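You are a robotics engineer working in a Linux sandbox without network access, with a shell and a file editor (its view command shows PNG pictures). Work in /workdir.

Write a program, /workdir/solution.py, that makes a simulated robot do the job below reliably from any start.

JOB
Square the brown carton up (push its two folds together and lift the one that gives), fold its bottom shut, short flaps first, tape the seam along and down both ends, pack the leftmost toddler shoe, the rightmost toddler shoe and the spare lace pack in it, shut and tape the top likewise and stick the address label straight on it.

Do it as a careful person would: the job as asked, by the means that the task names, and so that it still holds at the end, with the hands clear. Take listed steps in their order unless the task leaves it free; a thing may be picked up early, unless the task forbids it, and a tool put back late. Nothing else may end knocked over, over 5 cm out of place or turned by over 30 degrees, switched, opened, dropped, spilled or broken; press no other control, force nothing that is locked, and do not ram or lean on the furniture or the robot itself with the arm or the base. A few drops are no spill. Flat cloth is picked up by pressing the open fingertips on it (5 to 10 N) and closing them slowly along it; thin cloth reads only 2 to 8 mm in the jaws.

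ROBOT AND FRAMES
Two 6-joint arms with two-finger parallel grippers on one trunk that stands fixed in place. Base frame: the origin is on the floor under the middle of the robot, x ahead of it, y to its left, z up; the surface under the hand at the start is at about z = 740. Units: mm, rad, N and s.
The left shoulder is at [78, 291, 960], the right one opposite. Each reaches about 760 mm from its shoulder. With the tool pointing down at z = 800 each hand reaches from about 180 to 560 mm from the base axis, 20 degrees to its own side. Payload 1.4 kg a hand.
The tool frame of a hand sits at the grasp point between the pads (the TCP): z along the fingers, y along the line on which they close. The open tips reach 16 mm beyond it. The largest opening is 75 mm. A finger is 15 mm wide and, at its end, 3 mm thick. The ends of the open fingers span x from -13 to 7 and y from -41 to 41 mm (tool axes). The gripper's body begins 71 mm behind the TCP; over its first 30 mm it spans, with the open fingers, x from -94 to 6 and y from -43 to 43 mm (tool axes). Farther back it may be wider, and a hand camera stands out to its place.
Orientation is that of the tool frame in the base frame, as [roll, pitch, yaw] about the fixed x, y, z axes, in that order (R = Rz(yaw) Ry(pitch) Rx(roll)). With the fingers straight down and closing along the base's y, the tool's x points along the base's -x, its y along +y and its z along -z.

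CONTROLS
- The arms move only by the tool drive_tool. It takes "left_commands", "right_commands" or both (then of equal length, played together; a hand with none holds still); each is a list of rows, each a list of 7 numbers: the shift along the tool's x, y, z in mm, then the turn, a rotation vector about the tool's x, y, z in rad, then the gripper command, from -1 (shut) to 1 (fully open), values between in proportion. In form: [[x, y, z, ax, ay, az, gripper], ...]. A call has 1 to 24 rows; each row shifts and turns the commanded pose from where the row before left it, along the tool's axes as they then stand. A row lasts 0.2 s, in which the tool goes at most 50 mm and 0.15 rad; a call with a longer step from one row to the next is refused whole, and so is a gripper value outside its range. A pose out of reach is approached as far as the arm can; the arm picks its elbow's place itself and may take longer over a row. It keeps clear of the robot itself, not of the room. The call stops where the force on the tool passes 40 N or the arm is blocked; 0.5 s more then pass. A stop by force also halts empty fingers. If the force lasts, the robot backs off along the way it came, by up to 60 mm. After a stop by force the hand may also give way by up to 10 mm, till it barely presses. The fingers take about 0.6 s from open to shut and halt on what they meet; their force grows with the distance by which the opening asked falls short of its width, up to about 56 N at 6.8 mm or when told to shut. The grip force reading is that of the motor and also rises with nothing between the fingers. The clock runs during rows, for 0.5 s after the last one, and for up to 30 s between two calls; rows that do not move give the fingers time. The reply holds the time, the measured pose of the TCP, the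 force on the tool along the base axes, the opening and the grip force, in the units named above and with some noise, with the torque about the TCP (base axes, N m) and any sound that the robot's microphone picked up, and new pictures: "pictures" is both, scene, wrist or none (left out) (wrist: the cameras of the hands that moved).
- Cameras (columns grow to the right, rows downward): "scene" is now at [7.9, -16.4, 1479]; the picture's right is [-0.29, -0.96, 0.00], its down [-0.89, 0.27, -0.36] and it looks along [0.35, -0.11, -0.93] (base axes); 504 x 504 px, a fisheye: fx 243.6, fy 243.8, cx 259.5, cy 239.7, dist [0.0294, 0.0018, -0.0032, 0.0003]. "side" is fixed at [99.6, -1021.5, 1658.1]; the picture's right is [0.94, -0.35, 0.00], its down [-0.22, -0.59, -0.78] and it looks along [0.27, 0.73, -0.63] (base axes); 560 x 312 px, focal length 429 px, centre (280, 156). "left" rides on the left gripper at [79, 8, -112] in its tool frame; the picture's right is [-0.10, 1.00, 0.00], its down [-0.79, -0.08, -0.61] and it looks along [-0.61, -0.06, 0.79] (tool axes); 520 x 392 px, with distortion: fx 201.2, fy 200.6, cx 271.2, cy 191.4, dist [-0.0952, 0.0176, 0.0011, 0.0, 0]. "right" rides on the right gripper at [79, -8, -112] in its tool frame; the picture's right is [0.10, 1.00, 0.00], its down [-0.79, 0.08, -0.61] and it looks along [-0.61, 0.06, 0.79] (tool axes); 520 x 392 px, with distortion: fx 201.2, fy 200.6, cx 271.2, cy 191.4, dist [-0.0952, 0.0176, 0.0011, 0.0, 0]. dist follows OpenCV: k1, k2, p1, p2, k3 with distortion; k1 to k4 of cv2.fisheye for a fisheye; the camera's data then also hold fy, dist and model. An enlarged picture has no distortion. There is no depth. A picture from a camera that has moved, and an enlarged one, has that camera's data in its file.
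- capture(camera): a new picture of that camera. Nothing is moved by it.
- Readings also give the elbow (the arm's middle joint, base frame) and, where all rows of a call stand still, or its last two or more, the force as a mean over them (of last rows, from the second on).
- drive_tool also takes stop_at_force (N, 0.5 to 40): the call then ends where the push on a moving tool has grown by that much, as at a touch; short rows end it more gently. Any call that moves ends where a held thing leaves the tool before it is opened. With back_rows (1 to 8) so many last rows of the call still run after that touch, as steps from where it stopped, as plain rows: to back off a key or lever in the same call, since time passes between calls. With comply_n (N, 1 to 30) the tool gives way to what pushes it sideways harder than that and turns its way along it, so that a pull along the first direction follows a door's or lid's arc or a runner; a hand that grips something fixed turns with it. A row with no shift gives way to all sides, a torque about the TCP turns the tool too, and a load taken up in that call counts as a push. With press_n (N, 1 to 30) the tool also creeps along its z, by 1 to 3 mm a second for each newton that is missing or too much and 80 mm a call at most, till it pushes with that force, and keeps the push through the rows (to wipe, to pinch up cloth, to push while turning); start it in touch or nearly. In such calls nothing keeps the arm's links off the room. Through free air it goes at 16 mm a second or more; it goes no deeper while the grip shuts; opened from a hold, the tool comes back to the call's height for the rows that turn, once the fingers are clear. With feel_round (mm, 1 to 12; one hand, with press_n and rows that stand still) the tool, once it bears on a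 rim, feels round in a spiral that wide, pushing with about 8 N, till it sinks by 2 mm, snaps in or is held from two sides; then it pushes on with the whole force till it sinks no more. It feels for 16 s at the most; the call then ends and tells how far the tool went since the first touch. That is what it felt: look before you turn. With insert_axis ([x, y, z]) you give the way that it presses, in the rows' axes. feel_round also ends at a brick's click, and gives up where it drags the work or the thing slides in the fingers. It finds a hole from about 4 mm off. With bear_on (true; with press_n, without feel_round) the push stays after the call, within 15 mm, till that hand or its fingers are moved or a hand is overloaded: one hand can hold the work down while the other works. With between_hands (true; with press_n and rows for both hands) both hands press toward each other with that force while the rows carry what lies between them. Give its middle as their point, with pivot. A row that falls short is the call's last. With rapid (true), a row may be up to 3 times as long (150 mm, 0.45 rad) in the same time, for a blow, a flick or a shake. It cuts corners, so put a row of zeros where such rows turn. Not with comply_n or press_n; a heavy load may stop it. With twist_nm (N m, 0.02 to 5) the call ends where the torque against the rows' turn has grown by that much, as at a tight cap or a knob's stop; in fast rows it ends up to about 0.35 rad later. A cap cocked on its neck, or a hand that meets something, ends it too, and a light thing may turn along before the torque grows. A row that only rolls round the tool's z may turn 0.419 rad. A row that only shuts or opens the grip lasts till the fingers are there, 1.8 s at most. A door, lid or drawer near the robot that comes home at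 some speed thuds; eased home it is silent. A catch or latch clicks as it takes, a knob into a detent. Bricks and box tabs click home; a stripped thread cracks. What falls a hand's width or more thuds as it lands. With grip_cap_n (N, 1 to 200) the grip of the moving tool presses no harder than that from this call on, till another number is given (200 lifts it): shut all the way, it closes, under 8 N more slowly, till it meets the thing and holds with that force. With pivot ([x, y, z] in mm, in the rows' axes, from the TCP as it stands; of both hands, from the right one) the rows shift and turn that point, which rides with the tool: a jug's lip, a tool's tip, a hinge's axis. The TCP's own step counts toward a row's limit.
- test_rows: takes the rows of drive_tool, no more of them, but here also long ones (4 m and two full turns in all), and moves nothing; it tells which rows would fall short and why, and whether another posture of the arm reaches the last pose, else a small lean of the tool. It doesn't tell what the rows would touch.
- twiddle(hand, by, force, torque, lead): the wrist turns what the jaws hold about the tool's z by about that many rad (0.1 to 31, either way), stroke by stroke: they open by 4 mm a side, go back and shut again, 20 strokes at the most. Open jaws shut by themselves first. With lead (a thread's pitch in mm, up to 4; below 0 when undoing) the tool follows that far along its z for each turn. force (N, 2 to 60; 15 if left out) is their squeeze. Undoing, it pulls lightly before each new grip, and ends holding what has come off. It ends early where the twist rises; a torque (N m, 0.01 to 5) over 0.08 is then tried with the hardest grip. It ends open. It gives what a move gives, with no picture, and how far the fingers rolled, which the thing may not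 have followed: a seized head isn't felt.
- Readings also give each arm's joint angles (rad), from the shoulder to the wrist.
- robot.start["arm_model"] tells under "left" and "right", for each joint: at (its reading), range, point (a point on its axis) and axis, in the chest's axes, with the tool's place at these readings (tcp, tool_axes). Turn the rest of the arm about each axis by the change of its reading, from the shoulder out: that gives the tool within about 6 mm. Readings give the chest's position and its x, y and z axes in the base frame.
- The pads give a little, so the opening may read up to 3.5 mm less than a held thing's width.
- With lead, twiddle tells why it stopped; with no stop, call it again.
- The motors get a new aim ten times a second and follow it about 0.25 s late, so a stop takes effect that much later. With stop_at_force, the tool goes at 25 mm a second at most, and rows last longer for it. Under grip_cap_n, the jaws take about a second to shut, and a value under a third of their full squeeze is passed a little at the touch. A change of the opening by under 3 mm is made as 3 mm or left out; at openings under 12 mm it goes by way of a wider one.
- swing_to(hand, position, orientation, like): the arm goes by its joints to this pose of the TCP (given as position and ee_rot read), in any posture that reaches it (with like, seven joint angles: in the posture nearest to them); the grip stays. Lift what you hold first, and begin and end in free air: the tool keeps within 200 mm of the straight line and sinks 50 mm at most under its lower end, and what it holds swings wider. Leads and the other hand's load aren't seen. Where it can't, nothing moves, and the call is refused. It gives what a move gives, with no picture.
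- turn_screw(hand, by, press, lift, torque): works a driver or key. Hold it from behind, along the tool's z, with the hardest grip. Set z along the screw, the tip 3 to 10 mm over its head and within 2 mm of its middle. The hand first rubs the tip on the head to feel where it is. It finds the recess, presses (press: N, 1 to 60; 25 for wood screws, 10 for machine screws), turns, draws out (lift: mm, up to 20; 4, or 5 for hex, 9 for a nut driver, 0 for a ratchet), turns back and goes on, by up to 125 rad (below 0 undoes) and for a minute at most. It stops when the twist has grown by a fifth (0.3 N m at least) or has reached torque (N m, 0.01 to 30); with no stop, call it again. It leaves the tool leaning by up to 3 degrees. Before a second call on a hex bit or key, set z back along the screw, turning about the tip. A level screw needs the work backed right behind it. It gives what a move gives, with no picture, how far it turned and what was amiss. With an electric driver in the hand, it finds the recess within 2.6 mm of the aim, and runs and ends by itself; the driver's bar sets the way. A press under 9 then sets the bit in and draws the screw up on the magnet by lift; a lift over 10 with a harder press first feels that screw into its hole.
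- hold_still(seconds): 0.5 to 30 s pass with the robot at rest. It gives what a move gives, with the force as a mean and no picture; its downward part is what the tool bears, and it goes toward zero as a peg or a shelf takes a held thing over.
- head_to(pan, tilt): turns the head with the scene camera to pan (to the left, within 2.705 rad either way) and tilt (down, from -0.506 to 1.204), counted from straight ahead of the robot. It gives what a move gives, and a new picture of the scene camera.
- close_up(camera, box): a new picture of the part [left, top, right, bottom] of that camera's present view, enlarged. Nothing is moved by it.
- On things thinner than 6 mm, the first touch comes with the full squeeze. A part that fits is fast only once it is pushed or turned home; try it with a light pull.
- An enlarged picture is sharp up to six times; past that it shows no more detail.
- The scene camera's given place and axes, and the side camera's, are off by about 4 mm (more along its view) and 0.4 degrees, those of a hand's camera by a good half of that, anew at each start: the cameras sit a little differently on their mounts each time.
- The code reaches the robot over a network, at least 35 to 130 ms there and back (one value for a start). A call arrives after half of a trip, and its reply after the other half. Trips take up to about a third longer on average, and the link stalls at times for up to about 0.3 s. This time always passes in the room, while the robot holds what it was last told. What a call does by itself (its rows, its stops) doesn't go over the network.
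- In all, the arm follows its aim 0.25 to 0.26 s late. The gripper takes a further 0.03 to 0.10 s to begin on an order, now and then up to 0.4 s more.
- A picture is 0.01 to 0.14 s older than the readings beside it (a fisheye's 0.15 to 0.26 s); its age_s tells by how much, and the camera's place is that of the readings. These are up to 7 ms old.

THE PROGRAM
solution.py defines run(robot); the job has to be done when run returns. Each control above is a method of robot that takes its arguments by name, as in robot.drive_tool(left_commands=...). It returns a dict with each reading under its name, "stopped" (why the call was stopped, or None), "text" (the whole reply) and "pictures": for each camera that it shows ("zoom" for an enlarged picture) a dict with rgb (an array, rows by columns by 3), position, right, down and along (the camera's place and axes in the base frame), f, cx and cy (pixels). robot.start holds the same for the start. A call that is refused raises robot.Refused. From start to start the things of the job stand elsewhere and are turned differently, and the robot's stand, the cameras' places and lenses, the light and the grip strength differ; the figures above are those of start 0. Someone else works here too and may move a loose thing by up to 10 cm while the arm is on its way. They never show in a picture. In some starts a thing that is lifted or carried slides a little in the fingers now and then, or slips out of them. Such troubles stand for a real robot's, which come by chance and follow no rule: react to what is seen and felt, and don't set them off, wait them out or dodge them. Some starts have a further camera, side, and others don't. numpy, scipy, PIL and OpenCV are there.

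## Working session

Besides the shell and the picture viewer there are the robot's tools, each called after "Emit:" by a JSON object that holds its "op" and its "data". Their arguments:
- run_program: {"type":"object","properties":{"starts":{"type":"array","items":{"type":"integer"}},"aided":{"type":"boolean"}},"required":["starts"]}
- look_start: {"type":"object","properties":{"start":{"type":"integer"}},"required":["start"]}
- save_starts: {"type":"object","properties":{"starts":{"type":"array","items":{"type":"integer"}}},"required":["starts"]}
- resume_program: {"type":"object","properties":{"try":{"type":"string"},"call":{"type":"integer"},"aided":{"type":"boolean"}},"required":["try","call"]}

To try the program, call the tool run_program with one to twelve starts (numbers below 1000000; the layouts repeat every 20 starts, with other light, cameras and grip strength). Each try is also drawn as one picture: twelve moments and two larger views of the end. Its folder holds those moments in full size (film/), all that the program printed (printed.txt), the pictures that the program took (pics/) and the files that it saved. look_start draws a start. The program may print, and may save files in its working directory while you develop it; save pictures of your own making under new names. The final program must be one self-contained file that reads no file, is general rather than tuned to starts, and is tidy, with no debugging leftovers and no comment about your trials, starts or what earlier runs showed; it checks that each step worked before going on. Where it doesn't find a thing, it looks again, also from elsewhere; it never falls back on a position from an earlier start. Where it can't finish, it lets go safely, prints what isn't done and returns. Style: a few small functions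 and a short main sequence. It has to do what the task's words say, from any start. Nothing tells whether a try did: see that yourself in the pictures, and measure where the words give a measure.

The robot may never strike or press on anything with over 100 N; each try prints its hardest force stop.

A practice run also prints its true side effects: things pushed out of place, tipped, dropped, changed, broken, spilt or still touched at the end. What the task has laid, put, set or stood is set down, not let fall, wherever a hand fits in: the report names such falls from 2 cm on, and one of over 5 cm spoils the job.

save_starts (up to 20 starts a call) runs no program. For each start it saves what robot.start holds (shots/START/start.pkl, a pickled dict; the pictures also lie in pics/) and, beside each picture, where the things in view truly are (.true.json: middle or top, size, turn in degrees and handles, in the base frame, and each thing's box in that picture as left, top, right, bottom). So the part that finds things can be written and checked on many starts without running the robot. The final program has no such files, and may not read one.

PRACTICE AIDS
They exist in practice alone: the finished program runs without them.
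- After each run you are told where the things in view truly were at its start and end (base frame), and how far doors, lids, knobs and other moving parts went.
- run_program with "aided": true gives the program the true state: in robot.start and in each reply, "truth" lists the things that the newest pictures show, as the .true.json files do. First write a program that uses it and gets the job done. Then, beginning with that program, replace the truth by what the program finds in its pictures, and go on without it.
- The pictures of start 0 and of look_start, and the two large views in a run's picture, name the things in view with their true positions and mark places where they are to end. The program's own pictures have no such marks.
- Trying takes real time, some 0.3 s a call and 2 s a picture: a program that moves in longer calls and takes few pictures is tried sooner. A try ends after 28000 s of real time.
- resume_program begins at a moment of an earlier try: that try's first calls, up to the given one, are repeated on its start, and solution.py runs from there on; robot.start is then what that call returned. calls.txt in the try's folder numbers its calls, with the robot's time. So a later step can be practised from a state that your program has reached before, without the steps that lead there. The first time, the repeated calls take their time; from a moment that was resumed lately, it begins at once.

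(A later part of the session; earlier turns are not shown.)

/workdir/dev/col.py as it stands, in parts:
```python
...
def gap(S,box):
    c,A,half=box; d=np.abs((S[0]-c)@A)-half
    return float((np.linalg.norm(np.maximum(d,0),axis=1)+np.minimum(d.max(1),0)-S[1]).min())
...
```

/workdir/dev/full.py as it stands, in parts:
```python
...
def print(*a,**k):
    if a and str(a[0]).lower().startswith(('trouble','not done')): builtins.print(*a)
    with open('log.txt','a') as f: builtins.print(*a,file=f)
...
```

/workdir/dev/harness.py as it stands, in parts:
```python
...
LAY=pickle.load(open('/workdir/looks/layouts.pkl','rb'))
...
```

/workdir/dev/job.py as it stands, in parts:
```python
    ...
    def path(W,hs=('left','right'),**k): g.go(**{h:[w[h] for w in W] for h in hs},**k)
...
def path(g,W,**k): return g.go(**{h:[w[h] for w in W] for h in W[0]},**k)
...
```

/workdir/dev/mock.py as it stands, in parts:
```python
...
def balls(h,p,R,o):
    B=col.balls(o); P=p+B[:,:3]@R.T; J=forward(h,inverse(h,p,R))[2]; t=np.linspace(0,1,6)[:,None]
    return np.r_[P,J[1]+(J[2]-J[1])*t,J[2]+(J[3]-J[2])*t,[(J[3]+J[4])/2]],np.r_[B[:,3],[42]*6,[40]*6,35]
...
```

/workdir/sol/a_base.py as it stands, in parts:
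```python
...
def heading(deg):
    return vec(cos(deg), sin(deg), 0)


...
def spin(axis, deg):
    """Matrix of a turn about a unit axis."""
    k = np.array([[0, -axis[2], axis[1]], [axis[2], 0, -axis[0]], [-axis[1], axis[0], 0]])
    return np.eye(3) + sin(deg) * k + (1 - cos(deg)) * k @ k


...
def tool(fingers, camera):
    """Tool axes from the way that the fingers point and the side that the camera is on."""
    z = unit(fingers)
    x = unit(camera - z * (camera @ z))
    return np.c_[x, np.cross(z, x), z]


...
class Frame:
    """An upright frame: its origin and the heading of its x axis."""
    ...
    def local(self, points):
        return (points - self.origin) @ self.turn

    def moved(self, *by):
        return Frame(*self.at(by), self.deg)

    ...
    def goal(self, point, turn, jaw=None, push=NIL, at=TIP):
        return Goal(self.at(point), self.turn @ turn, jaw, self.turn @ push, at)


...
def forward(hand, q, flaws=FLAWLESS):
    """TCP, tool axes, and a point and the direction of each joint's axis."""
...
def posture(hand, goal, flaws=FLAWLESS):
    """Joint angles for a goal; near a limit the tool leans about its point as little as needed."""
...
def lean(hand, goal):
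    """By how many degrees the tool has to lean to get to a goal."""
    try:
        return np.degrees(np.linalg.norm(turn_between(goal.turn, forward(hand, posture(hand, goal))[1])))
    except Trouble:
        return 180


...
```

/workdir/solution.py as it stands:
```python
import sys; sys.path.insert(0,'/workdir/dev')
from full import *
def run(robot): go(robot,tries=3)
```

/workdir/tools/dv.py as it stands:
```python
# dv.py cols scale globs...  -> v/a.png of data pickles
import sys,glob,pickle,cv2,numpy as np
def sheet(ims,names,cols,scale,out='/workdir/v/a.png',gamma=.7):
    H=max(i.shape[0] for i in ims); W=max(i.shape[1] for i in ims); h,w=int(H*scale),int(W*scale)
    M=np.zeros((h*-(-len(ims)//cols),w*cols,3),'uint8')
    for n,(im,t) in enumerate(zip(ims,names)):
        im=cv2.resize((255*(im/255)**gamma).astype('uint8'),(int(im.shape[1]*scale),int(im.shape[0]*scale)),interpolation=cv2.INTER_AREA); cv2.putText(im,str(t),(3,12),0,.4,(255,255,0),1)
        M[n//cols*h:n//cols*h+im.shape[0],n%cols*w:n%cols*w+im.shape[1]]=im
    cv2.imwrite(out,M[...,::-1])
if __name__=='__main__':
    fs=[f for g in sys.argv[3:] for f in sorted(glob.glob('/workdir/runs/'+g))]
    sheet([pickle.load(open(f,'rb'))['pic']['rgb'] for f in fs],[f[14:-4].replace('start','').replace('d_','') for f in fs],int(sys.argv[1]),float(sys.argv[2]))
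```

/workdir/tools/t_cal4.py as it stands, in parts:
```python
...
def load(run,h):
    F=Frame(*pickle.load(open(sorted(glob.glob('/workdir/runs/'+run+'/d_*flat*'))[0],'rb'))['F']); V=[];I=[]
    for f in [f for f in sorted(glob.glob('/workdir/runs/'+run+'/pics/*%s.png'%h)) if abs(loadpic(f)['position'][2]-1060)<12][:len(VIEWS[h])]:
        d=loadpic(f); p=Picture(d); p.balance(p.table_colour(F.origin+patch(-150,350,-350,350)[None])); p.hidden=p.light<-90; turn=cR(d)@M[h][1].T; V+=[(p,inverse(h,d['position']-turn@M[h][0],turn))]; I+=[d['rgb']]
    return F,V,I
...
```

```bash
cd /workdir; cat sol/e_tape.py; cat tools/t_all.py
```

```text
# ---------------------------------------------------------------- taping
# The gun's frame is at its middle as it lies on its side, with x from the handle to the roller.

ROLLER, HANDLE, GUN_WEIGHT = vec(141, -50, 0), vec(-50, -17.5, -4), (vec(25, 0, 0), 4.6)
GUN_GRASP = tool(slant(X, 5), X)
LANE = np.r_[grid(range(-116, 117, 3), [-6, 6], [TOP + 1]), grid([-124], [-6, 6], range(14, 42, 3))]


def in_hand(point):
    return (point - HANDLE) @ GUN_GRASP


def at_gun(gun, up, jaw=None):
    """The right hand at the gun's handle; close to the robot's plate it comes in aslant."""
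    gap = np.linalg.norm((abs(gun.at(HANDLE)) - PLATE_CORNER).clip(0))
    away = spin(X, np.interp(gap, [55, 95], [14, 0]))
    return {"right": gun.goal(HANDLE + 29 * Z + away @ Z * up, away @ GUN_GRASP, jaw, NIL, NIL)}


def come_over(arms, eyes, hand, kind, above):
    """Bring a hand over the place where a thing was last seen, and follow it up with the hand's camera."""
    places = eyes.places[kind.name]
    arms.travel(above(places[0], 150))
    for _ in range(4):
        last = places[0]
        arms.settle(above(last, 0), within=4)
        found = locate(eyes.peek(hand, last.origin), kind, last.origin, 140, len(places))
        if not found:
            arms.move(above(last, 150))
            rest_hands(arms)
            look_for(arms, eyes, kind, len(places))
            break
        places[0] = min(found, key=last.apart)
        if last.apart(places[0]) < 45:
            return places[0]
    raise Trouble(f"the {kind.name} isn't where it was")


def take_gun(arms, eyes):
    gun = come_over(arms, eyes, "right", GUN, lambda gun, up: at_gun(gun, 70 + 0.7 * up, 60))
    arms.settle(at_gun(gun, 0), speed=10)
    if not 16 < arms.grip("right", 0) < 28:
        raise Trouble("the right hand missed the tape gun")
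    arms.right.load, arms.right.source = (in_hand(GUN_WEIGHT[0]), GUN_WEIGHT[1]), arms.right.source or arms.right.goal
    arms.move(at_gun(gun, 10), at_gun(gun, 230), speed=14)


def put_back(arms, hand):
    """Set what a hand carries down where it was taken."""
    arm = arms[hand]

    def over(up):
        return {hand: arm.source._replace(point=arm.source.point - up * arm.source.turn[:, 2])}
    arms.travel(over(230), 25)
    arms.settle(over(30), speed=15)
    arms.move(over(2), speed=6, trim=2)
    arm.load = NIL, 0
    arms.move(over(0), speed=5, wait=1)
    arms.grip(hand, min(75, arm.opening + 33))
    arms.move(over(50), over(170), speed=20)
    arm.source = None


class Roller:
    """Guides the gun's roller in the carton's frame: by place along a face, by force into it."""

    def __init__(self, arms, box):
        self.arms, self.box, self.at = arms, box, in_hand(ROLLER)
        self.x, self.z, self.force, self.heard = 0, 0, NIL, ""

    def goal(self, x, z, pitch, push=NIL, y=0):
        nose = vec(cos(pitch), 0, -sin(pitch))
        return {"right": self.box.goal(vec(x, y, z), np.c_[nose, np.cross(-Y, nose), -Y] @ GUN_GRASP, 0, push, self.at)}

    def hover(self, x):
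        self.arms.travel(self.goal(x, TABLE + 250 - self.box.origin[2], 90), 25)

    def go(self, x, z, pitch, push_x=None, push_z=None, speed=6):
        """Where no push is given, the force that the last step lacked is added."""
        push = vec(self.force[0] if push_x is None else push_x, self.force[1], self.force[2] if push_z is None else push_z)
        self.arms.move(self.goal(x, z, pitch, push), speed=speed)
        self.heard += self.arms.heard
        self.force = push + self.arms.right.strain() @ self.box.turn
        self.x, y, self.z = self.box.local(self.arms.right.place(self.at))
        log("  %d %d %d > %d %d %d F" % (x, z, pitch, self.x, y, self.z), *self.force.round(1), self.arms.heard.split("\n")[0], truly(self))

    def listen(self, end):
        if "rip" not in self.heard:
            raise Trouble(f"no tape ran off at the carton's {end} end")

    def correct(self, x, z):
        """Take the roller to be at (x, z), as felt from the carton's faces."""
        self.at = self.at + self.box.turn @ vec(x - self.x, 0, z - self.z) @ self.arms.right.turn
        self.x, self.z = x, z

    def align(self, eyes):
        """See how far to the side the roller truly is."""
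        arm, across = self.arms.right, self.box.turn[:, 1]
        off = (eyes.roller() - arm.place(self.at)) @ across
        self.at = self.at + off * across @ arm.turn


def side_hold(box, up, press=0, pull=0):
    """The left fingertip on the back flap, out of the gun's way."""
    return {"left": box.goal(vec(-75, 64, TOP + 3 + up), aslant(36, -46, -170), 0, -press * Z - pull * X)}


def tape_first_end(roller):
    """Press the tape on the right end wall, roll up it and over the edge."""
    roller.go(163, 0, 92, 0, 0, speed=15)
    roller.go(146, 0, 92, -1.5)
    for push in (-3, -5.5):
        roller.go(roller.x, 0, 92, push)
    wall = roller.x
    for z in (8, 20, 32):
        roller.go(wall, z, 92, -6)
    roller.listen("right")
    for z in range(38, 100, 5):
        roller.go(wall, z, 92, -2.2)
        if roller.x < wall - 12:
            break
    else:
        raise Trouble("the roller doesn't come over the carton's edge")
    over = roller.z + 4
    for inside in (21, 30):
        roller.go(wall - inside, over, 92, 0, 0)
        roller.go(wall - inside, over - 4, 92, None, -1.5)
        roller.go(wall - inside, roller.z - 3, 92, None, -7)
        if roller.x < wall - 12:
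            break
        roller.go(wall + 4, over + 6, 92, 0, 0)
    roller.go(wall - 40, roller.z, 92, None, -7)
    roller.correct(roller.x + 135 - wall, 65)


def roll_to(roller, x, press=8):
    roller.go(x, roller.z, np.interp(x, [-110, -20, 60, 100], [22, 60, 88, 92]), None, -press)


def tape_far_end(roller, eyes):
    """Roll on till the roller drops over the edge, then down the left end wall, and tip the blade into the tape."""
    top = roller.z
    for x in range(-104, -180, -7):
        roll_to(roller, x, 5.5)
        if roller.z < top - 10:
            break
    roller.go(roller.x - 10, top - 28, 18, 0, 0)
    roller.go(roller.x - 3, top - 36, 18)
    roller.go(roller.x, top - 36, 18, 2)
    roller.heard = ""
    for down, pitch in ((36, 18), (46, 20), (55, 23), (62, 27)):
        roller.go(roller.x, top - down, pitch, 5.5)
        if roller.force[2] < -9:
            raise Trouble("the gun catches on the carton's edge")
    for pitch in range(35, 66, 6):
        roller.go(roller.x, top - down, pitch, 5)
        if "snap" in roller.arms.heard:
            break
    roller.listen("left")
    roller.go(roller.x - 25, top - down, 38, 0, 0, speed=10)
    roller.arms.move(roller.goal(roller.x - 10, top + 25, 38, y=-35), speed=15)


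def tape_seam(arms, eyes, box):
    roller = Roller(arms, box)
    roller.hover(125)
    roller.go(165, 95, 92, 0, 0, speed=15)
    roller.go(165, 20, 92, 0, 0, speed=15)
    roller.align(eyes)
    tape_first_end(roller)
    for x in (80, 60):
        roll_to(roller, x)
    arms.move(straddle(box, 35), speed=10)
    arms.move(side_hold(box, 35))
    arms.settle(side_hold(box, 10))
    arms.move(side_hold(box, 0), side_hold(box, 0, 9), side_hold(box, 0, 17, 1.5), speed=6, trim=3)
    for x in range(45, -91, -15):
        roll_to(roller, x)
    tape_far_end(roller, eyes)
    roller.hover(100)
    arms.move(side_hold(box, 0), side_hold(box, 60), speed=15)


def tape(arms, eyes):
    if eyes.carton().apart(station(eyes, eyes.box.origin[2])) > 25 and eyes.flaps == AJAR:
        let_go_of_end(arms, steer(arms, eyes, Y, 47, STATIONS), Y, 47)
    take_gun(arms, eyes)
    hold_shut(arms, eyes)
    tape_seam(arms, eyes, eyes.box)
    put_back(arms, "right")
    rest_hands(arms)
    eyes.carton(SHUT)
    if eyes.tape_on(LANE) < 0.95:
        raise Trouble("the tape doesn't cover the seam")"all steps on an ideal robot: leans and clearances. t_all.py steps|all layouts"
import sys; sys.path.insert(0,'/workdir/dev')
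from mock import *
import io,contextlib
ROOMS=pickle.load(open('/workdir/looks/rooms.pkl','rb'))
_aim=Arm.aim; worst={}
def aim(s,g):
    r=_aim(s,g); tcp,turn=forward(s.hand,s.wish)[:2]; worst[s.hand[0]]=max(worst.get(s.hand[0],(0,)),(round(np.degrees(np.linalg.norm(turn_between(g.turn,turn)))),m.n-n0)); return r
Arm.aim=aim
stiff(); S.print=S.log=lambda *a,**k:None; Arm.strain=lambda s:NIL
def grip(s,h,j,most=200):
    s[h].jaw=j if j else 45 if most<99 else 22 if sys._getframe(1).f_code.co_name=='take_gun' else 3; s.move({h:s[h].goal._replace(jaw=None)}); return s[h].jaw
Arms.grip=grip
class ME(Eyes):
    def __init__(s,k):
        s.corner=Frame(*ROOMS[k]); WALLS[:]=[s.corner]; s.places={}; s.T=things(k); s.flaps=None
        if not any(t[0]=='leaflet' for t in s.T): s.T.append(('leaflet',(*s.corner.at((560 if k==13 else 618,-500,0))[:2],s.corner.deg-90),(420,193,265)))
        def fr(p,o=0): u=bearing(vec(*p[:2],0)-SHOULDER['left']); return Frame(*p[:2],740,u+wrap(p[2]+o-u,180))
        D={n:p for n,p,_ in s.T}; L=LAY[k]
        s.places={SHOE.name:sorted([fr(p,90) for p in L['shoes']],key=lambda f:-f.origin[1]),PACK.name:[fr(D['pack'])],LABEL.name:[fr(L['label'][0],90)],GUN.name:[Frame(*D['gun'][:2],740,wrap(D['gun'][2]))],FLAT.name:[Frame(*L['flat'][0][:2],740,L['flat'][0][2])]}
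        g=s.places[GUN.name][0]; s.T=[t for t in s.T if t[0]!='gun']+[('gun',(*g.at((x,y,0))[:2],g.deg+d),sz) for x,y,d,sz in((35,10,0,(88,88,56)),(35,10,45,(88,88,56)),(-89,-17,0,(128,22,44)),(115,-45,0,(76,34,56)))]
        s.leaflet=np.zeros(MAP.shape[:2],'uint8'); cv2.fillConvexPoly(s.leaflet,cv2.convexHull(cells(Frame(*D['leaflet'][:2],740,D['leaflet'][2]).at(block(-210,210,-96,250,0,1)))),1); s.chart()
    def carton(s,f=None): s.flaps=f or s.flaps; s.box.shear=0; s.box.flaps=vec(*s.flaps); return s.box
    def carton_from(s,h): return s.box
    def peek(s,*a): return s
    def tape_on(s,p): return float(p is LANE)
    def find(s,*a): return [s.box.moved(0,-42,-TOP)]
S.look_for=lambda a,e,kind,n=1:e.places[kind.name][0]; S.locate=lambda e,kind,*a:e.places[kind.name]
_slide=S.slide_flat
def slide(a,f,end): _slide(a,f,end); e.places[FLAT.name]=[end]; notes.append(show(end))
S.slide_flat=slide
_fetch=S.fetch
def fetch_(a,e,kind): _fetch(a,e,kind); P=e.places[kind.name]; P[0]=Frame(*P[0].origin+45*unit((SHOULDER['left']-P[0].origin)*[1,1,0]),P[0].deg); notes.append('fetch')
S.fetch=fetch_
_steer=S.steer
def steer_(a,e,side,deg,spots): 
    c=e.carton; n=[0]
    def c2(f=None):
        n[0]+=1
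        if n[0]>2: e.box=station(e,e.box.origin[2],spots)
        return c()
    e.carton=c2; r=_steer(a,e,side,deg,spots); del e.carton; return r
S.steer=steer_
def seam(arms,e,box):
    R=Roller(arms,box); R.hover(125); arms.move(*[R.goal(*a) for a in ((165,95,92),(163,0,92),(135,0,92),(135,70,92),(60,65,88))]); arms.move(straddle(box,35),side_hold(box,35),side_hold(box,0))
    arms.move(*[R.goal(*a) for a in ((20,65,74),(-20,65,60),(-65,65,41),(-110,65,22),(-140,40,18),(-140,3,27),(-140,3,58),(-160,3,38),(-170,90,38,NIL,-35))],speed=15); R.hover(100); arms.move(side_hold(box,60))
S.tape_seam=seam
want=range(99) if sys.argv[1]=='all' else list(map(int,sys.argv[1].split(','))); said=set()
for k in map(int,sys.argv[2:]):
    m=Mock(); n0=0; e=ME(k); arms=Arms(m); e.arms=arms; rest_hands(arms)
    for i,(name,fn,*a) in enumerate(STEPS):
        if i>max(want): break
        worst.clear(); notes=[]; n0=m.n; m.log=[]
        try:
            if i in(1,2):
                for *eye,side in VIEWS[a[0]]: arms.move({a[0]:Goal(vec(*eye),tool(vec(360,-170,TABLE)-eye,heading(side))@spin(Y,22),75,NIL,HAND_CORNERS[0])},speed=45)
                arms.move({a[0]:REST[a[0]]})
            elif i: fn(arms,e,*a)
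        except Trouble as x: print(k,i,name,'TROUBLE',x); break
        if i not in want or not i: continue
        T=[t for t in e.T if not(t[0] in('shoe','pack') and i>=12 or t[0]=='gun' and 'tape' in name or t[0]=='feeder' and i==20)]
        with contextlib.redirect_stdout(io.StringIO()): W=report(m,T)
        o=' '.join(notes[-1:]+['%s %d@%d'%(n,*v) for n,v in W.items() if v[0]<(0 if n in('ql','qr','mast','plate','hands') else -15 if 'shoe' in n else 8)]+['lean-%s %d@%d'%(h,*v) for h,v in worst.items() if v[0]>7])
        if o and (i,o) not in said: print('%d/%d'%(k,i),o,end=' | '); said.add((i,o))
    print()
```

```bash
cd /workdir; cat tools/t_label.py; cat dev/mock.py; python3 - <<'E'
import pickle
L=pickle.load(open('looks/layouts.pkl','rb'))
for k,l in enumerate(L): print(k,[round(x) for x in l['label'][0]],'flat',[round(x) for x in l['flat'][0]],'pack',[round(x) for x in l['pack'][0]])
E
ls runs/097_start108 | tail -30; grep -v '#' runs/097_start108/log.txt | tail -30
```

```text
import sys; sys.path.insert(0,'/workdir/dev')
from mock import *
_p=S.posture; worst={}
def post(h,g,*a):
    q=_p(h,g,*a)
    if on[0]: worst[h]=max(worst.get(h,0),round(np.degrees(np.linalg.norm(turn_between(g.turn,forward(h,q)[1])))))
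    return q
S.posture=post; on=[1]
_h=S.label_hold; got=[]
def lh(*a):
    on[0]=0; got.append(_h(*a)); on[0]=1; return got[-1]
S.label_hold=lh
stiff(); S.print=lambda *a,**k:None; Arm.strain=lambda s:NIL; Arms.grip=lambda s,h,j,m=0:.3
for k in map(int,sys.argv[1:]):
    m=Mock(); arms=Arms(m); e=TruthEyes(None); e.layout(k); e.carton=lambda f=0:e.box; rest_hands(arms); m.log=[]; e.box=station(e,ON_BOTTOM); l=LAY[k]['label'][0]
    T=[t for t in things(k) if t[0] not in('shoe','pack','feeder')]
    S.stuck_label=lambda e:e.box.moved(0,-42,-TOP); S.look_for=lambda *a:Frame(*l[:2],740,l[2]+90)
    try: worst.clear(); stick_label(arms,e); press_label(arms,e); report(m,T,'%d %s '%(k,tuple(got[-1]))+str({h[0]:v for h,v in worst.items() if v>3}),lim=25)
    except Trouble as x: print(k,got[-1],x)
"ideal robot: records every Goal passed to Arm.aim and checks sphere clearances"
from harness import *
import col
NEED=np.full(64,30.); NEED[55:60]=(40,45,65,65,55)
class Refused(Exception): pass
class Mock:
    Refused=Refused
    def __init__(s):
        s.P={h:(vec(295,157*k,1000),HANGING.copy()) for h,k in SIDE.items()}; s.jaw={h:75. for h in SIDE}; s.n=0; s.rows=0; s.log=[]; s.start=s.reply()
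    def reply(s):
        r=dict(time=0,text='',stopped=None,pictures={})
        for h,(p,R) in s.P.items(): r.update({h+'_position':p.tolist(),h+'_ee_rot':Rotation.from_matrix(R).as_euler('xyz').tolist(),h+'_grip_width':max(s.jaw[h],3),h+'_joint angles':[0]*7})
        return r
    def head_to(s,**k): return s.reply()
    def drive_tool(s,pictures=None,**k):
        s.n+=1; C={h:k[h+'_commands'] for h in SIDE if h+'_commands' in k}; n=len(next(iter(C.values()))); s.rows+=n
        for i in range(n):
            for h,c in C.items():
                r=np.array(c[i]); p,R=s.P[h]; assert np.linalg.norm(r[:3])<=50 and np.linalg.norm(r[3:6])<=.15 and abs(r[6])<=1,r
                s.P[h]=(p+R@r[:3],R@Rotation.from_rotvec(r[3:6]).as_matrix()); s.jaw[h]=(r[6]+1)*37.5
            s.log.append((s.n,dict(s.P),dict(s.jaw)))
        return s.reply()
def balls(h,p,R,o):
    B=col.balls(o); P=p+B[:,:3]@R.T; J=forward(h,inverse(h,p,R))[2]; t=np.linspace(0,1,6)[:,None]
    return np.r_[P,J[1]+(J[2]-J[1])*t,J[2]+(J[3]-J[2])*t,[(J[3]+J[4])/2]],np.r_[B[:,3],[42]*6,[40]*6,35]
def stiff():
    "goals land exactly"
    S.STIFFNESS[:]=1e9; S.FRICTION[:]=0; Arm.learn=lambda *a,**k:None
def report(m,boxes=(),tag='',quiet=False):
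    W={}
    def low(k,v,n):
        if v<W.get(k,(999,))[0]: W[k]=(v,n)
    for n,P,J in m.log:
        B={h:balls(h,*P[h],J[h]) for h in SIDE}; L=B['left']
        low('hands',col.apart((L[0],L[1]+NEED[-len(L[1]):]),B['right']),n)
        for h in SIDE:
            q=inverse(h,*P[h]); low('q'+h[0],100*min((q-LOW).min(),(HIGH-q).min()),n)
            low('mast',col.apart(B[h],col.MAST)-35,n); low('plate',col.gap((B[h][0][:-13],B[h][1][:-13]),col.PLATE),n)
            for name,p,sz in boxes: low(name,col.gap(B[h],(vec(*p[:2],740+sz[2]/2),spin(Z,p[2]),np.array(sz)/2)),n)
    if not quiet: print(tag,' '.join('%s %d@%d'%(k,*v) for k,v in W.items() if v[0]<25),'| calls',m.n,'rows',m.rows)
    m.log=[]; return W
def gunballs(p,R):
    G=R@GUN_GRASP.T; return col.gun_spheres(p+R@in_hand(ROLLER),G)
def wedge(Sp,p):
    "gap to the leaning leaflet"
    L=Frame(*p[:2],740,p[2]).local(Sp[0]); n=unit(vec(0,-265,150)); d=np.maximum.reduce([(L-vec(0,-96,0))@n,abs(L[:,0])-210,L[:,2]-265]); return (d-Sp[1]).min()
def report(m,boxes=(),tag='',gun=False,box=None,lim=20):
    W={}
    def low(k,v,n):
        if v<W.get(k,(999,))[0]: W[k]=(v,n-m.log[0][0])
    for n,P,J in m.log:
        B={h:balls(h,*P[h],J[h]) for h in SIDE}; L=B['left']
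        low('hands',col.apart((L[0],L[1]+NEED[-len(L[1]):]),B['right']),n)
        for h in SIDE: q=inverse(h,*P[h]); low('q'+h[0],100*min((q-LOW).min(),(HIGH-q).min())+13.5,n)
        if gun: B['gun']=gunballs(*P['right']); low('gun-left',col.apart(L,B['gun']),n); low('gun-table',(B['gun'][0][:,2]-B['gun'][1]).min()-740,n)
        for h,Sp in B.items():
            low('mast',col.apart(Sp,col.MAST)-35,n); low('plate',col.gap(Sp if h=='gun' else (Sp[0][:-13],Sp[1][:-13]),col.PLATE),n)
            for name,p,sz in boxes: low(h[0]+'-'+name,wedge(Sp,p) if name=='leaflet' else col.gap(Sp,(vec(*p[:2],740+sz[2]/2),spin(Z,p[2]),np.array(sz)/2)),n)
    print(tag,' '.join('%s %d@%d'%(k,*v) for k,v in W.items() if v[0]<lim))
    m.log=[]; return W
0 [611, 4, -126] flat [283, -161, -126] pack [656, 110, -42]
1 [738, 28, -142] flat [403, -198, -148] pack [519, 246, -28]
2 [584, -180, -143] flat [222, -242, -143] pack [412, 104, 46]
3 [673, 30, -102] flat [387, -127, -102] pack [434, 261, -31]
4 [675, -147, -145] flat [311, -192, -145] pack [563, 138, -80]
5 [605, -194, -139] flat [248, -277, -139] pack [561, 63, -48]
6 [614, -145, -96] flat [306, -215, -107] pack [477, 171, 84]
7 [669, -86, -135] flat [319, -197, -135] pack [679, 78, 140]
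8 [647, -244, -149] flat [280, -268, -149] pack [454, -3, -85]
9 [711, -232, -180] flat [284, -135, -142] pack [580, 84, -132]
10 [642, 90, -144] flat [357, -88, -102] pack [444, 300, -126]
11 [661, -199, -147] flat [296, -233, -147] pack [526, 75, -131]
12 [765, -127, -135] flat [427, -199, -149] pack [623, 146, -81]
13 [562, 134, -97] flat [418, -59, -75] pack [221, 252, 59]
14 [638, 111, -89] flat [386, -109, -96] pack [309, 202, -87]
15 [691, -72, -101] flat [337, -126, -110] pack [460, 154, -67]
16 [669, -21, -131] flat [374, -184, -109] pack [369, 140, 39]
17 [692, 143, -103] flat [450, -133, -103] pack [382, 179, -106]
18 [642, 225, -120] flat [384, -72, -80] pack [360, 388, -94]
19 [729, 63, -98] flat [437, -128, -120] pack [371, 143, -107]
d_629_spy.pkl
d_638_box.pkl
d_639_label.pkl
d_644_left.pkl
d_652_left.pkl
d_653_spy.pkl
d_655_spy.pkl
d_661_spy.pkl
d_666_spy.pkl
d_667_box.pkl
d_668_stucklabel.pkl
d_669_spy.pkl
d_678_box.pkl
d_679_label.pkl
d_685_left.pkl
d_694_left.pkl
d_695_spy.pkl
d_697_spy.pkl
d_703_spy.pkl
d_708_spy.pkl
d_709_box.pkl
d_710_stucklabel.pkl
d_711_spy.pkl
d_720_spy.pkl
film
film.png
log.txt
pics
printed.txt
solution.py
    label [(22, 0, 133, 6, 50, [880.0, 971.0])]
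    label [(12, -3, 70, 6, 9, [845.0, 879.0])]
   ! 619 right hand out of reach, approached as far as the arm can: row 9 (row 9: the arm would meet the other arm; short by 5.0 mm and 0.0 rad)
    label [(-24, -2, 70, 2, 17, [845.0, 880.0])]
    label [(55, -313, 211, 45, 82, [946.0, 1060.0])]
   box (367,-258,792,-48) th89 bt90 fb90 ft90 lb90 lt90 rt94
   z stuck label (442,-119,740,-136)  q0.09/0.66
Trouble: the label isn't on the carton
    > (367,-258,792,-48) th89 bt90 fb90 ft90 lb90 lt90 rt94
   z label err [-568.  431.  -23.]  q1.14/0.65
   Hold(hand='left', skew=-15, pitch=34)
    label [(56, -285, 207, 11, 94, [937.0, 1061.0])]
    label [(48, -286, 207, 11, 86, [937.0, 1062.0])]
    label [(13, -26, 71, -31, 180, [844.0, 881.0])]
    label [(54, -309, 217, 73, 88, [949.0, 1068.0])]
   box (368,-258,792,-48) th89 bt90 fb90 ft90 lb90 lt90 rt94
   z stuck label (451,-119,740,-104)  q0.08/0.69
Trouble: the label isn't on the carton
    > (368,-258,792,-48) th89 bt90 fb90 ft90 lb90 lt90 rt94
   z label err [-572.  443.  -83.]  q1.14/0.65
   Hold(hand='left', skew=-15, pitch=34)
    label [(58, -301, 217, 73, 88, [949.0, 1068.0])]
    label [(58, -301, 217, 73, 88, [949.0, 1068.0])]
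    label [(9, -17, 71, -30, 180, [844.0, 881.0])]
    label [(53, -309, 223, 73, 88, [956.0, 1074.0])]
   z stuck label (447,-117,740,-102)  q0.08/0.70
Trouble: the label isn't on the carton
    > (368,-258,792,-48) th89 bt90 fb90 ft90 lb90 lt90 rt94
TROUBLE the label isn't on the carton
    > (368,-258,792,-48) th89 bt90 fb90 ft90 lb90 lt90 rt94
```

```bash
cd /workdir; ls runs/097_start108 | grep -E 'd_(59|60|61|62)'; grep -v '#' runs/097_start108/log.txt | grep -B8 -A3 '22, 0, 133'; python3 - <<'E'
import sys; sys.path.insert(0,'/workdir/dev')
from full import *
for f in sorted(glob.glob('runs/097_start108/d_*.pkl')):
    n=int(f.split('d_')[1][:3])
    if not 595<n<630: continue
    d=pickle.load(open(f,'rb')); T=d['truth']; l=[t for t in T if t['name']=='address label']
    B=Frame(367,-258,792,-48)
    print(f[18:], {h:B.local(a[0]).round() for h,a in d['arms'].items()}, l and (B.local(vec(*l[0]['centre'])).round(), 'in hand',((vec(*l[0]['centre'])-d['arms']['right'][0])@d['arms']['right'][1]).round()))
print(l)
E
```

```text
d_594_box.pkl
d_596_box.pkl
d_597_label.pkl
d_603_right.pkl
d_609_right.pkl
d_610_spy.pkl
d_612_spy.pkl
d_620_spy.pkl
d_626_spy.pkl
d_627_box.pkl
d_628_stucklabel.pkl
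d_629_spy.pkl
   box (380,-242,792,-56) th89 bb90 bt90 fb90 ft90 lb90 lt90 rt94 q1.00/0.80
   roller off -21 err 1 m0.70
   ! 580 heard: snap
   ! 582 heard: snap
   box (386,-242,792,-53) th89 bt90 fb90 ft90 lb90 lt90 rt94
   tape 1.0
== 19tape: call 595 t1076
   Hold(hand='right', skew=15, pitch=34)
    label [(22, 0, 133, 6, 50, [880.0, 971.0])]
    label [(12, -3, 70, 6, 9, [845.0, 879.0])]
   ! 619 right hand out of reach, approached as far as the arm can: row 9 (row 9: the arm would meet the other arm; short by 5.0 mm and 0.0 rad)
    label [(-24, -2, 70, 2, 17, [845.0, 880.0])]
d_596_box.pkl {'left': array([-507.,  273.,  252.]), 'right': array([  48., -323.,  252.])} (array([177., 217.,  23.]), 'in hand', array([ 74., 557., 213.]))
d_597_label.pkl {'left': array([-507.,  273.,  252.]), 'right': array([  48., -323.,  252.])} (array([177., 217.,  23.]), 'in hand', array([ 74., 557., 213.]))
d_603_right.pkl {'left': array([-507.,  274.,  252.]), 'right': array([138., 218.,  31.])} (array([177., 217.,  23.]), 'in hand', array([  3., -14.,  37.]))
d_609_right.pkl {'left': array([-507.,  274.,  252.]), 'right': array([-13., -22., 169.])} (array([ 21.,   1., 133.]), 'in hand', array([-13.,   9.,  53.]))
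d_610_spy.pkl {'left': array([-507.,  274.,  252.]), 'right': array([-13., -22., 169.])} (array([ 22.,   0., 133.]), 'in hand', array([-12.,   8.,  53.]))
d_612_spy.pkl {'left': array([-507.,  274.,  252.]), 'right': array([-36., -22.,  78.])} (array([12., -3., 70.]), 'in hand', array([-11., -23.,  46.]))
d_620_spy.pkl {'left': array([34., 45., 65.]), 'right': array([-71., -16.,  86.])} (array([-24.,  -1.,  70.]), 'in hand', array([ -6., -16.,  49.]))
d_626_spy.pkl {'left': array([-510.,  274.,  252.]), 'right': array([  55., -326.,  251.])} (array([  53., -313.,  211.]), 'in hand', array([12., 12., 39.]))
d_627_box.pkl {'left': array([-510.,  274.,  252.]), 'right': array([  55., -326.,  251.])} (array([  53., -314.,  211.]), 'in hand', array([13., 11., 38.]))
d_628_stucklabel.pkl {'left': array([-510.,  274.,  252.]), 'right': array([  55., -326.,  251.])} (array([  59., -307.,  210.]), 'in hand', array([ 9., 19., 40.]))
d_629_spy.pkl {'left': array([-510.,  274.,  252.]), 'right': array([  55., -326.,  251.])} (array([  61., -305.,  210.]), 'in hand', array([ 8., 22., 40.]))
[{'name': 'address label', 'centre': [181.0, -507.0, 1002.0], 'size': [76.0, 114.0, 0.0], 'yaw': 87.0, 'tilt': 94, 'foot_top_z': [945.0, 1060.0]}]
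```

```bash
cd /workdir; cat tools/col.py 2>/dev/null || cat dev/col.py; python3 tools/dv.py 4 0.8 '096*/d_*left.pkl' '096*/d_*spy.pkl'; grep -v '#' runs/096*/log.txt | tail -12;  tail -22 runs/096*/printed.txt
```

```text
from rig import *
def balls(o=0):
    B=[]
    for z,x,r in((13,-3,3),(5,2,4),(5,-12,4),(-10,0,6),(-10,-25,6),(-30,-3,9),(-30,-25,9),(-30,-43,9),(-55,-7,13),(-55,-35,13),(-55,-62,13)):
        B+=[(x,s*min(o/2+r*.7,43-r),z,r) for s in(1,-1)]
    B+=[(x,y,-86,15) for x in(-9,-32,-56,-79) for y in(-28,0,28)]
    B+=[(x,y,z,6) for x in(0,-44,-88) for y in(-38,38) for z in(-77,-96)]
    B+=[(-44,0,-125,32),(-44,0,-166,38),(79,0,-114,22),(45,0,-120,8),(15,0,-125,8)]
    return np.array(B,float)
def spheres(h,p,R,o=0,arm=True):
    B=balls(o); P=p+B[:,:3]@R.T; r=B[:,3]; q=ik(h,p,R)
    if arm and q is not None:
        J=fk(h,q,True)[2]; t=np.linspace(0,1,6)[:,None]
        P=np.r_[P,J[1]+(J[2]-J[1])*t,J[2]+(J[3]-J[2])*t,[(J[3]+J[4])/2]]; r=np.r_[r,[42]*6,[40]*6,35]
    return P,r
def gap(S,box):
    c,A,half=box; d=np.abs((S[0]-c)@A)-half
    return float((np.linalg.norm(np.maximum(d,0),axis=1)+np.minimum(d.max(1),0)-S[1]).min())
def apart(S,T): return float((np.linalg.norm(S[0][:,None]-T[0],axis=2)-S[1][:,None]-T[1]).min())
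def flapbox(c,a,side,ang):
    "flap on top of a standing carton with wall centre c; side: outward unit vector"
    short=abs(side@a)>.7; H=c+side*(120 if short else 85)+Z*(46.6 if short else 51); k=np.radians(ang)
    d=Z*np.cos(k)-side*np.sin(k); n=side*np.cos(k)+Z*np.sin(k)
    return H+d*43+n*1.75,np.c_[d,n,np.cross(d,n)],V(43,1.75,82 if short else 118)
def wallbox(c,a,side):
    short=abs(side@a)>.7
    return c+side*(121.75 if short else 86.75),np.c_[Z,side,np.cross(Z,side)],V(46.6 if short else 51,1.75,88 if short else 123)
PLATE=(V(45,0,835),np.eye(3),V(115,430,25))
def gun_spheres(roller,G):
    B=np.array([(x,-17.5,0,14) for x in range(-145,-20,25)]+[(35+30*np.cos(t),10+30*np.sin(t),0,30) for t in np.arange(6)*1.047]+[(100,-35,0,26),(141,-50,15,12),(141,-50,-15,12)],float)
    return roller+(B[:,:3]-V(141,-50,0))@G.T,B[:,3]
def join(*S): return np.concatenate([s[0] for s in S]),np.concatenate([s[1] for s in S])
MAST=(np.array([(-35,0,z) for z in range(860,1450,40)],float),np.full(15,20.))
  -131 4 21 > -132 7 7 F 3.4 -0.5 -1.0  
  -132 -9 27 > -132 1 -3 F 6.6 0.6 -2.7  rip 
  -132 -23 34 > -133 0 -25 F 4.8 -0.4 -1.6  snap, rip 
  -133 -23 40 > -133 0 -24 F 4.1 -1.7 -0.9  
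  -133 -23 45 > -133 -3 -28 F 4.7 -2.1 -0.8  
  -133 -23 50 > -134 -3 -26 F 6.5 0.5 -3.6  
  -134 -23 55 > -136 8 -14 F 5.3 0.7 -3.5  
  -136 -23 60 > -138 14 -7 F 4.8 -0.3 -3.2  
  -138 -23 65 > -142 17 -3 F 5.3 -0.2 -4.4  
  -142 -23 70 > -144 23 2 F 4.4 -3.2 -2.1  
  -144 -23 75 > -146 23 4 F 5.7 -0.3 -7.2  
  -171 -23 38 > -168 -2 -23 F -0.5 -0.4 0.3  
   box (430,-184,795,-48) th89 bb90 bt45 fb90 ft45 lb90 lt88 rb90 rt95
   r tape gun err [ -0. -10.  -1.] 
   box (430,-183,792,-48) th89 bb90 bt44 fb90 ft45 lt88 rb90 rt95
   near [10. -1. -2.] 0.87
   box (430,-183,792,-48) th89 bb90 bt90 fb90 ft90 lb90 lt90 rb90 rt95 q1.00/0.79
   roller off -12 err -5 m0.71
   ! 520 heard: snap, rip
   ! 559 heard: snap, rip
   ! 569 heard: snap
   box (430,-184,792,-48) th90 ft90
   tape 1.0
== 19tape: call 582 t1024
   Hold(hand='left', skew=0, pitch=15)
   touch [-0.9 -1.  -1.8]
    label [(17, -22, 132, 1, 49, [882.0, 965.0])]
    label [(9, -23, 69, 1, 10, [845.0, 877.0])]
    label [(5, -24, 54, 1, 4, [845.0, 848.0])]
    label [(3, -24, 53, 1, 0, [845.0, 845.0])]
== 20stick_label: call 614 t1078
    label [(5, -24, 53, 1, 0, [845.0, 845.0])]
== 21smooth_label: call 624 t1105
    > (343,-46,792,-64) th89 bt90 ft90 rb90 rt95
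```

View /workdir/v/a.png

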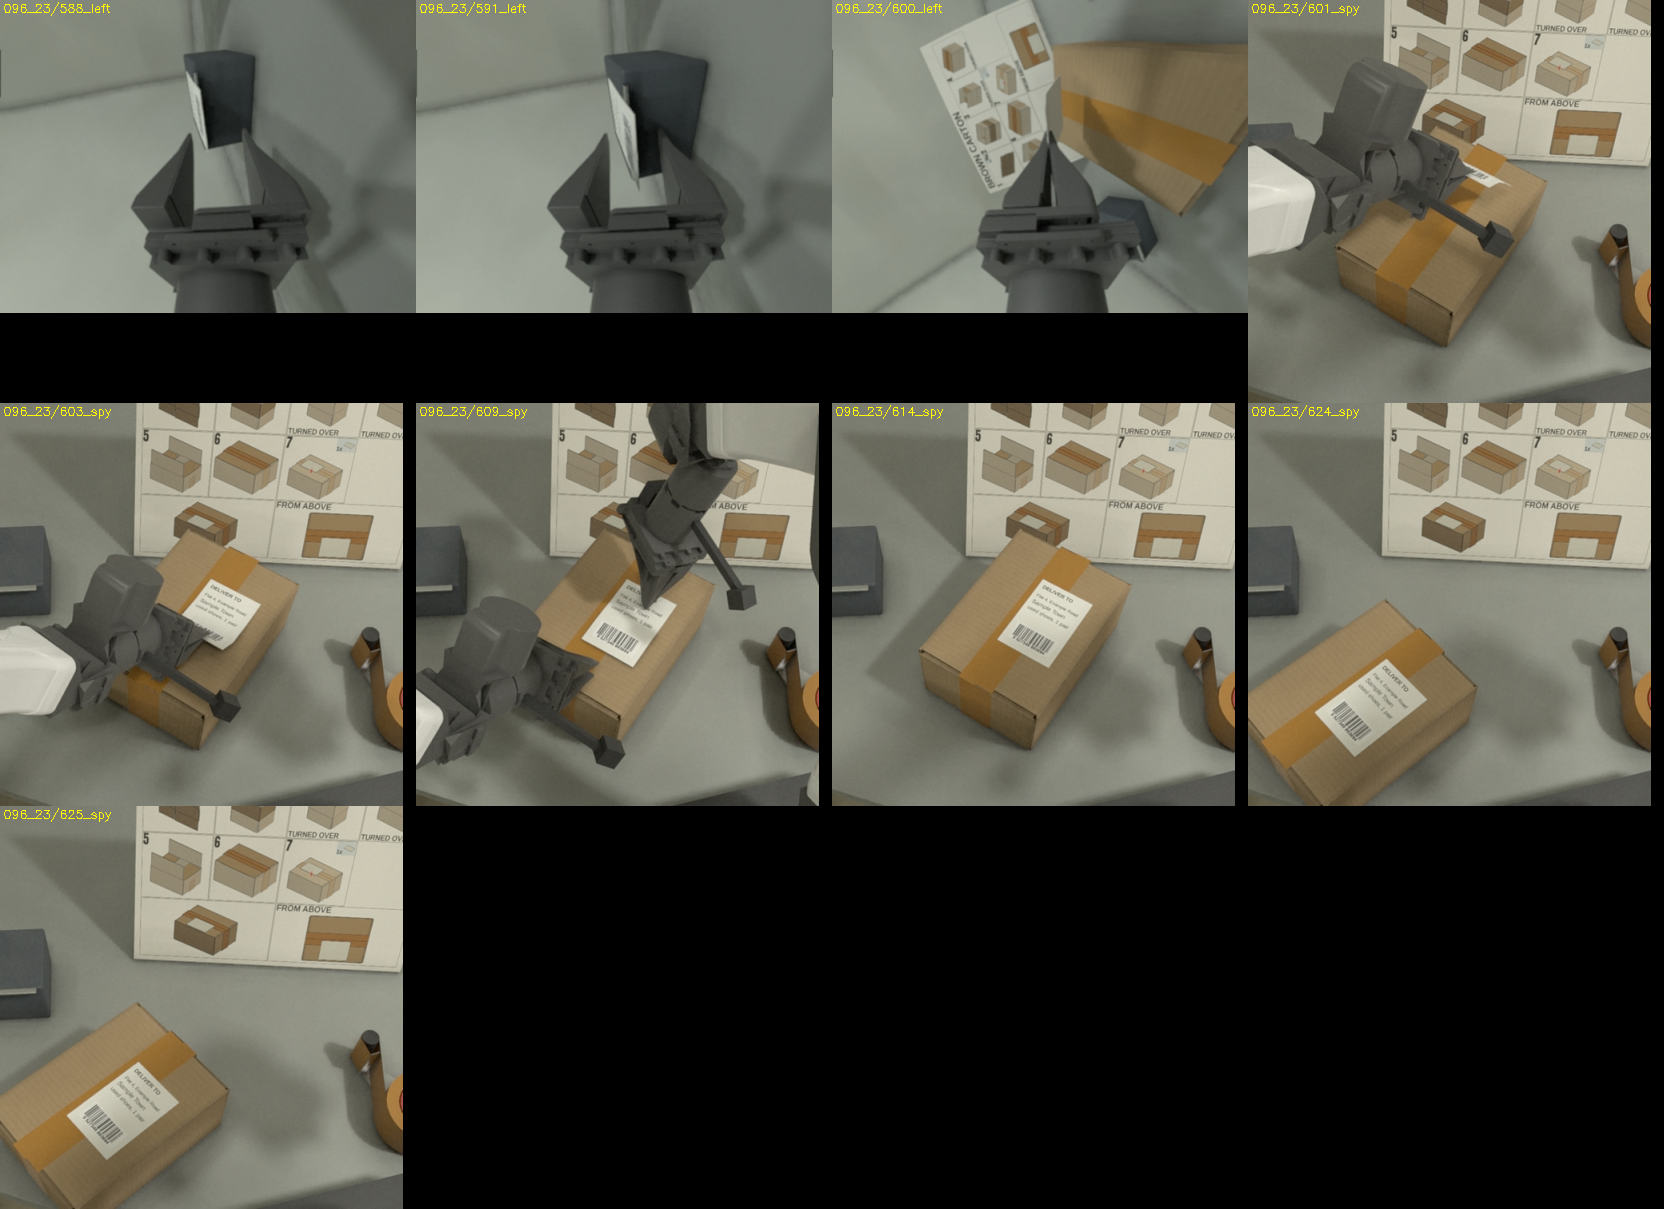

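```bash
cd /workdir; cat > /tmp/lab.py <<'E'
import sys; sys.path.insert(0,'/workdir/dev')
from mock import *
def g(fr,sk,p,x,up,flip=1): return fr.goal(vec(x,-sk/6,up),spin(Y,p)@tool(heading(sk),flip*heading(sk-90)),None,NIL,vec(-3,0,16))
def ev(G,box,o=0,extra=()):
    l=max(lean('right',x) for x in G)
    if l>60: return '  --   '
    c=999
    for x in G:
        p,R=forward('right',posture('right',x))[:2]; B=balls('right',p,R,o); B=(B[0][6:],B[1][6:])
        c=min(c,col.gap(B,(box.origin,box.turn,vec(124,89,54.5))),*[col.gap(B,e) for e in extra])
    return '%2d/%3d '%(l,c)
for k,st in((8,(390,-235,-55)),(8,(375,-255,-58)),(9,(430,-180,-48)),(12,(430,-180,-48))):
    l=LAY[k]['label'][0]; L=Frame(*l[:2],817,l[2]+90); box=Frame(*st[:2],ON_BOTTOM,st[2]); print(k,st,'take; rows pitch, cols skew 0..90')
    for p in(15,25,35,45): print('  ',p,*[ev([g(L,sk,p,-30,0),g(L,sk,p,-85,0),g(L,sk,p,-118,45)],box,46) for sk in range(0,91,15)])
for st in((430,-180,-48),(390,-235,-55)):
  box=Frame(*st[:2],ON_BOTTOM,st[2])
  for x,y in((0,-42),(0,42),(45,42)):
    T=box.moved(x,y,TOP); print(st,x,y,'lay')
    for p in(38,50): print('  ',p,*[ev([g(T,sk,p,0,105),g(T,sk,p,-24,14),g(T,sk,p,-90,28)],box) for sk in range(0,91,15)])
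E
python3 /tmp/lab.py;  python3 tools/dv.py 4 0.8 '097_start108/d_60[3-9]*.pkl' '097_start108/d_61*spy.pkl'
```

```text
8 (390, -235, -55) take; rows pitch, cols skew 0..90
   15  7/ 14   0/-11   0/-35   0/-45   0/-55   3/-44   7/-44 
   25  8/ 16   0/ -6   0/-23   0/-39   0/-56   0/-46   6/-40 
   35  9/ 24   0/  7   0/-12   0/-34   0/-57   0/-49   6/-48 
   45  9/ 33   0/ 20   0/ -3   0/-29   0/-58   0/-54   5/-48 
8 (375, -255, -58) take; rows pitch, cols skew 0..90
   15  7/ 34   0/ 12   0/-13   0/-30   0/-37   3/-42   7/-44 
   25  8/ 35   0/ 14   0/-13   0/-30   0/-37   0/-33   6/-40 
   35  9/ 41   0/ 22   0/ -9   0/-30   0/-37   0/-32   6/-36 
   45  9/ 48   0/ 31   0/ -1   0/-29   0/-37   0/-32   5/-32 
9 (430, -180, -48) take; rows pitch, cols skew 0..90
   15 58/-12  42/-12  27/-13  11/-14   0/-42   0/-43   0/-61 
   25 57/-12  42/-13  26/-14  11/-15   0/-42   0/-26   0/-54 
   35 57/-13  41/-14  26/-15  11/-16   0/-41   0/-25   0/-48 
   45 55/-15  40/-16  25/-17  10/-17   0/-41   0/-24   0/-43 
12 (430, -180, -48) take; rows pitch, cols skew 0..90
   15 27/ 13  11/ 14   0/ 16   0/-15   0/-29   0/-44   0/-61 
   25 28/ 34  12/ 32   0/ 24   0/ 10   0/ -5   0/-27   0/-54 
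   35 30/ 33  15/ 30   0/ 25   0/ 10   0/  5   0/-17   0/-48 
   45 33/ 30  18/ 28   3/ 25   0/ 10   0/  5   0/ -6   0/-43 
(430, -180, -48) 0 -42 lay
   38  0/ 20   0/ 19   0/ 17   0/ 14   7/ 14  18/ 15  28/  7 
   50  0/ 25   0/ 23   0/ 21   0/ 17   2/ 14  16/ 14  27/  7 
(430, -180, -48) 0 42 lay
   38  0/ 20   0/ 19   0/ 17   0/ 14   0/  5   4/ -1  12/ -2 
   50  0/ 25   0/ 23   0/ 21   0/ 17   0/ 11   1/  1  11/  0 
(430, -180, -48) 45 42 lay
   38  0/ 20   0/ 19   0/ 17   0/ 14   0/  5   2/ -3  11/ -6 
   50  0/ 25   0/ 23   0/ 21   0/ 17   0/ 11   0/  0  10/ -3 
(390, -235, -55) 0 -42 lay
   38  0/ 20   0/ 19   0/ 17   2/ 15  16/ 18  45/  2  33/  2 
   50  0/ 25   0/ 23   0/ 21   0/ 17  12/ 18  22/ 17  38/  2 
(390, -235, -55) 0 42 lay
   38  0/ 20   0/ 19   0/ 17   0/ 14   0/  5  10/  7  23/ -7 
   50  0/ 25   0/ 23   0/ 21   0/ 17   0/ 11   8/  9  22/ -1 
(390, -235, -55) 45 42 lay
   38  0/ 20   0/ 19   0/ 17   0/ 14   0/  5  10/  1  18/-21 
   50  0/ 25   0/ 23   0/ 21   0/ 17   0/ 11   7/  4  16/-13 
```

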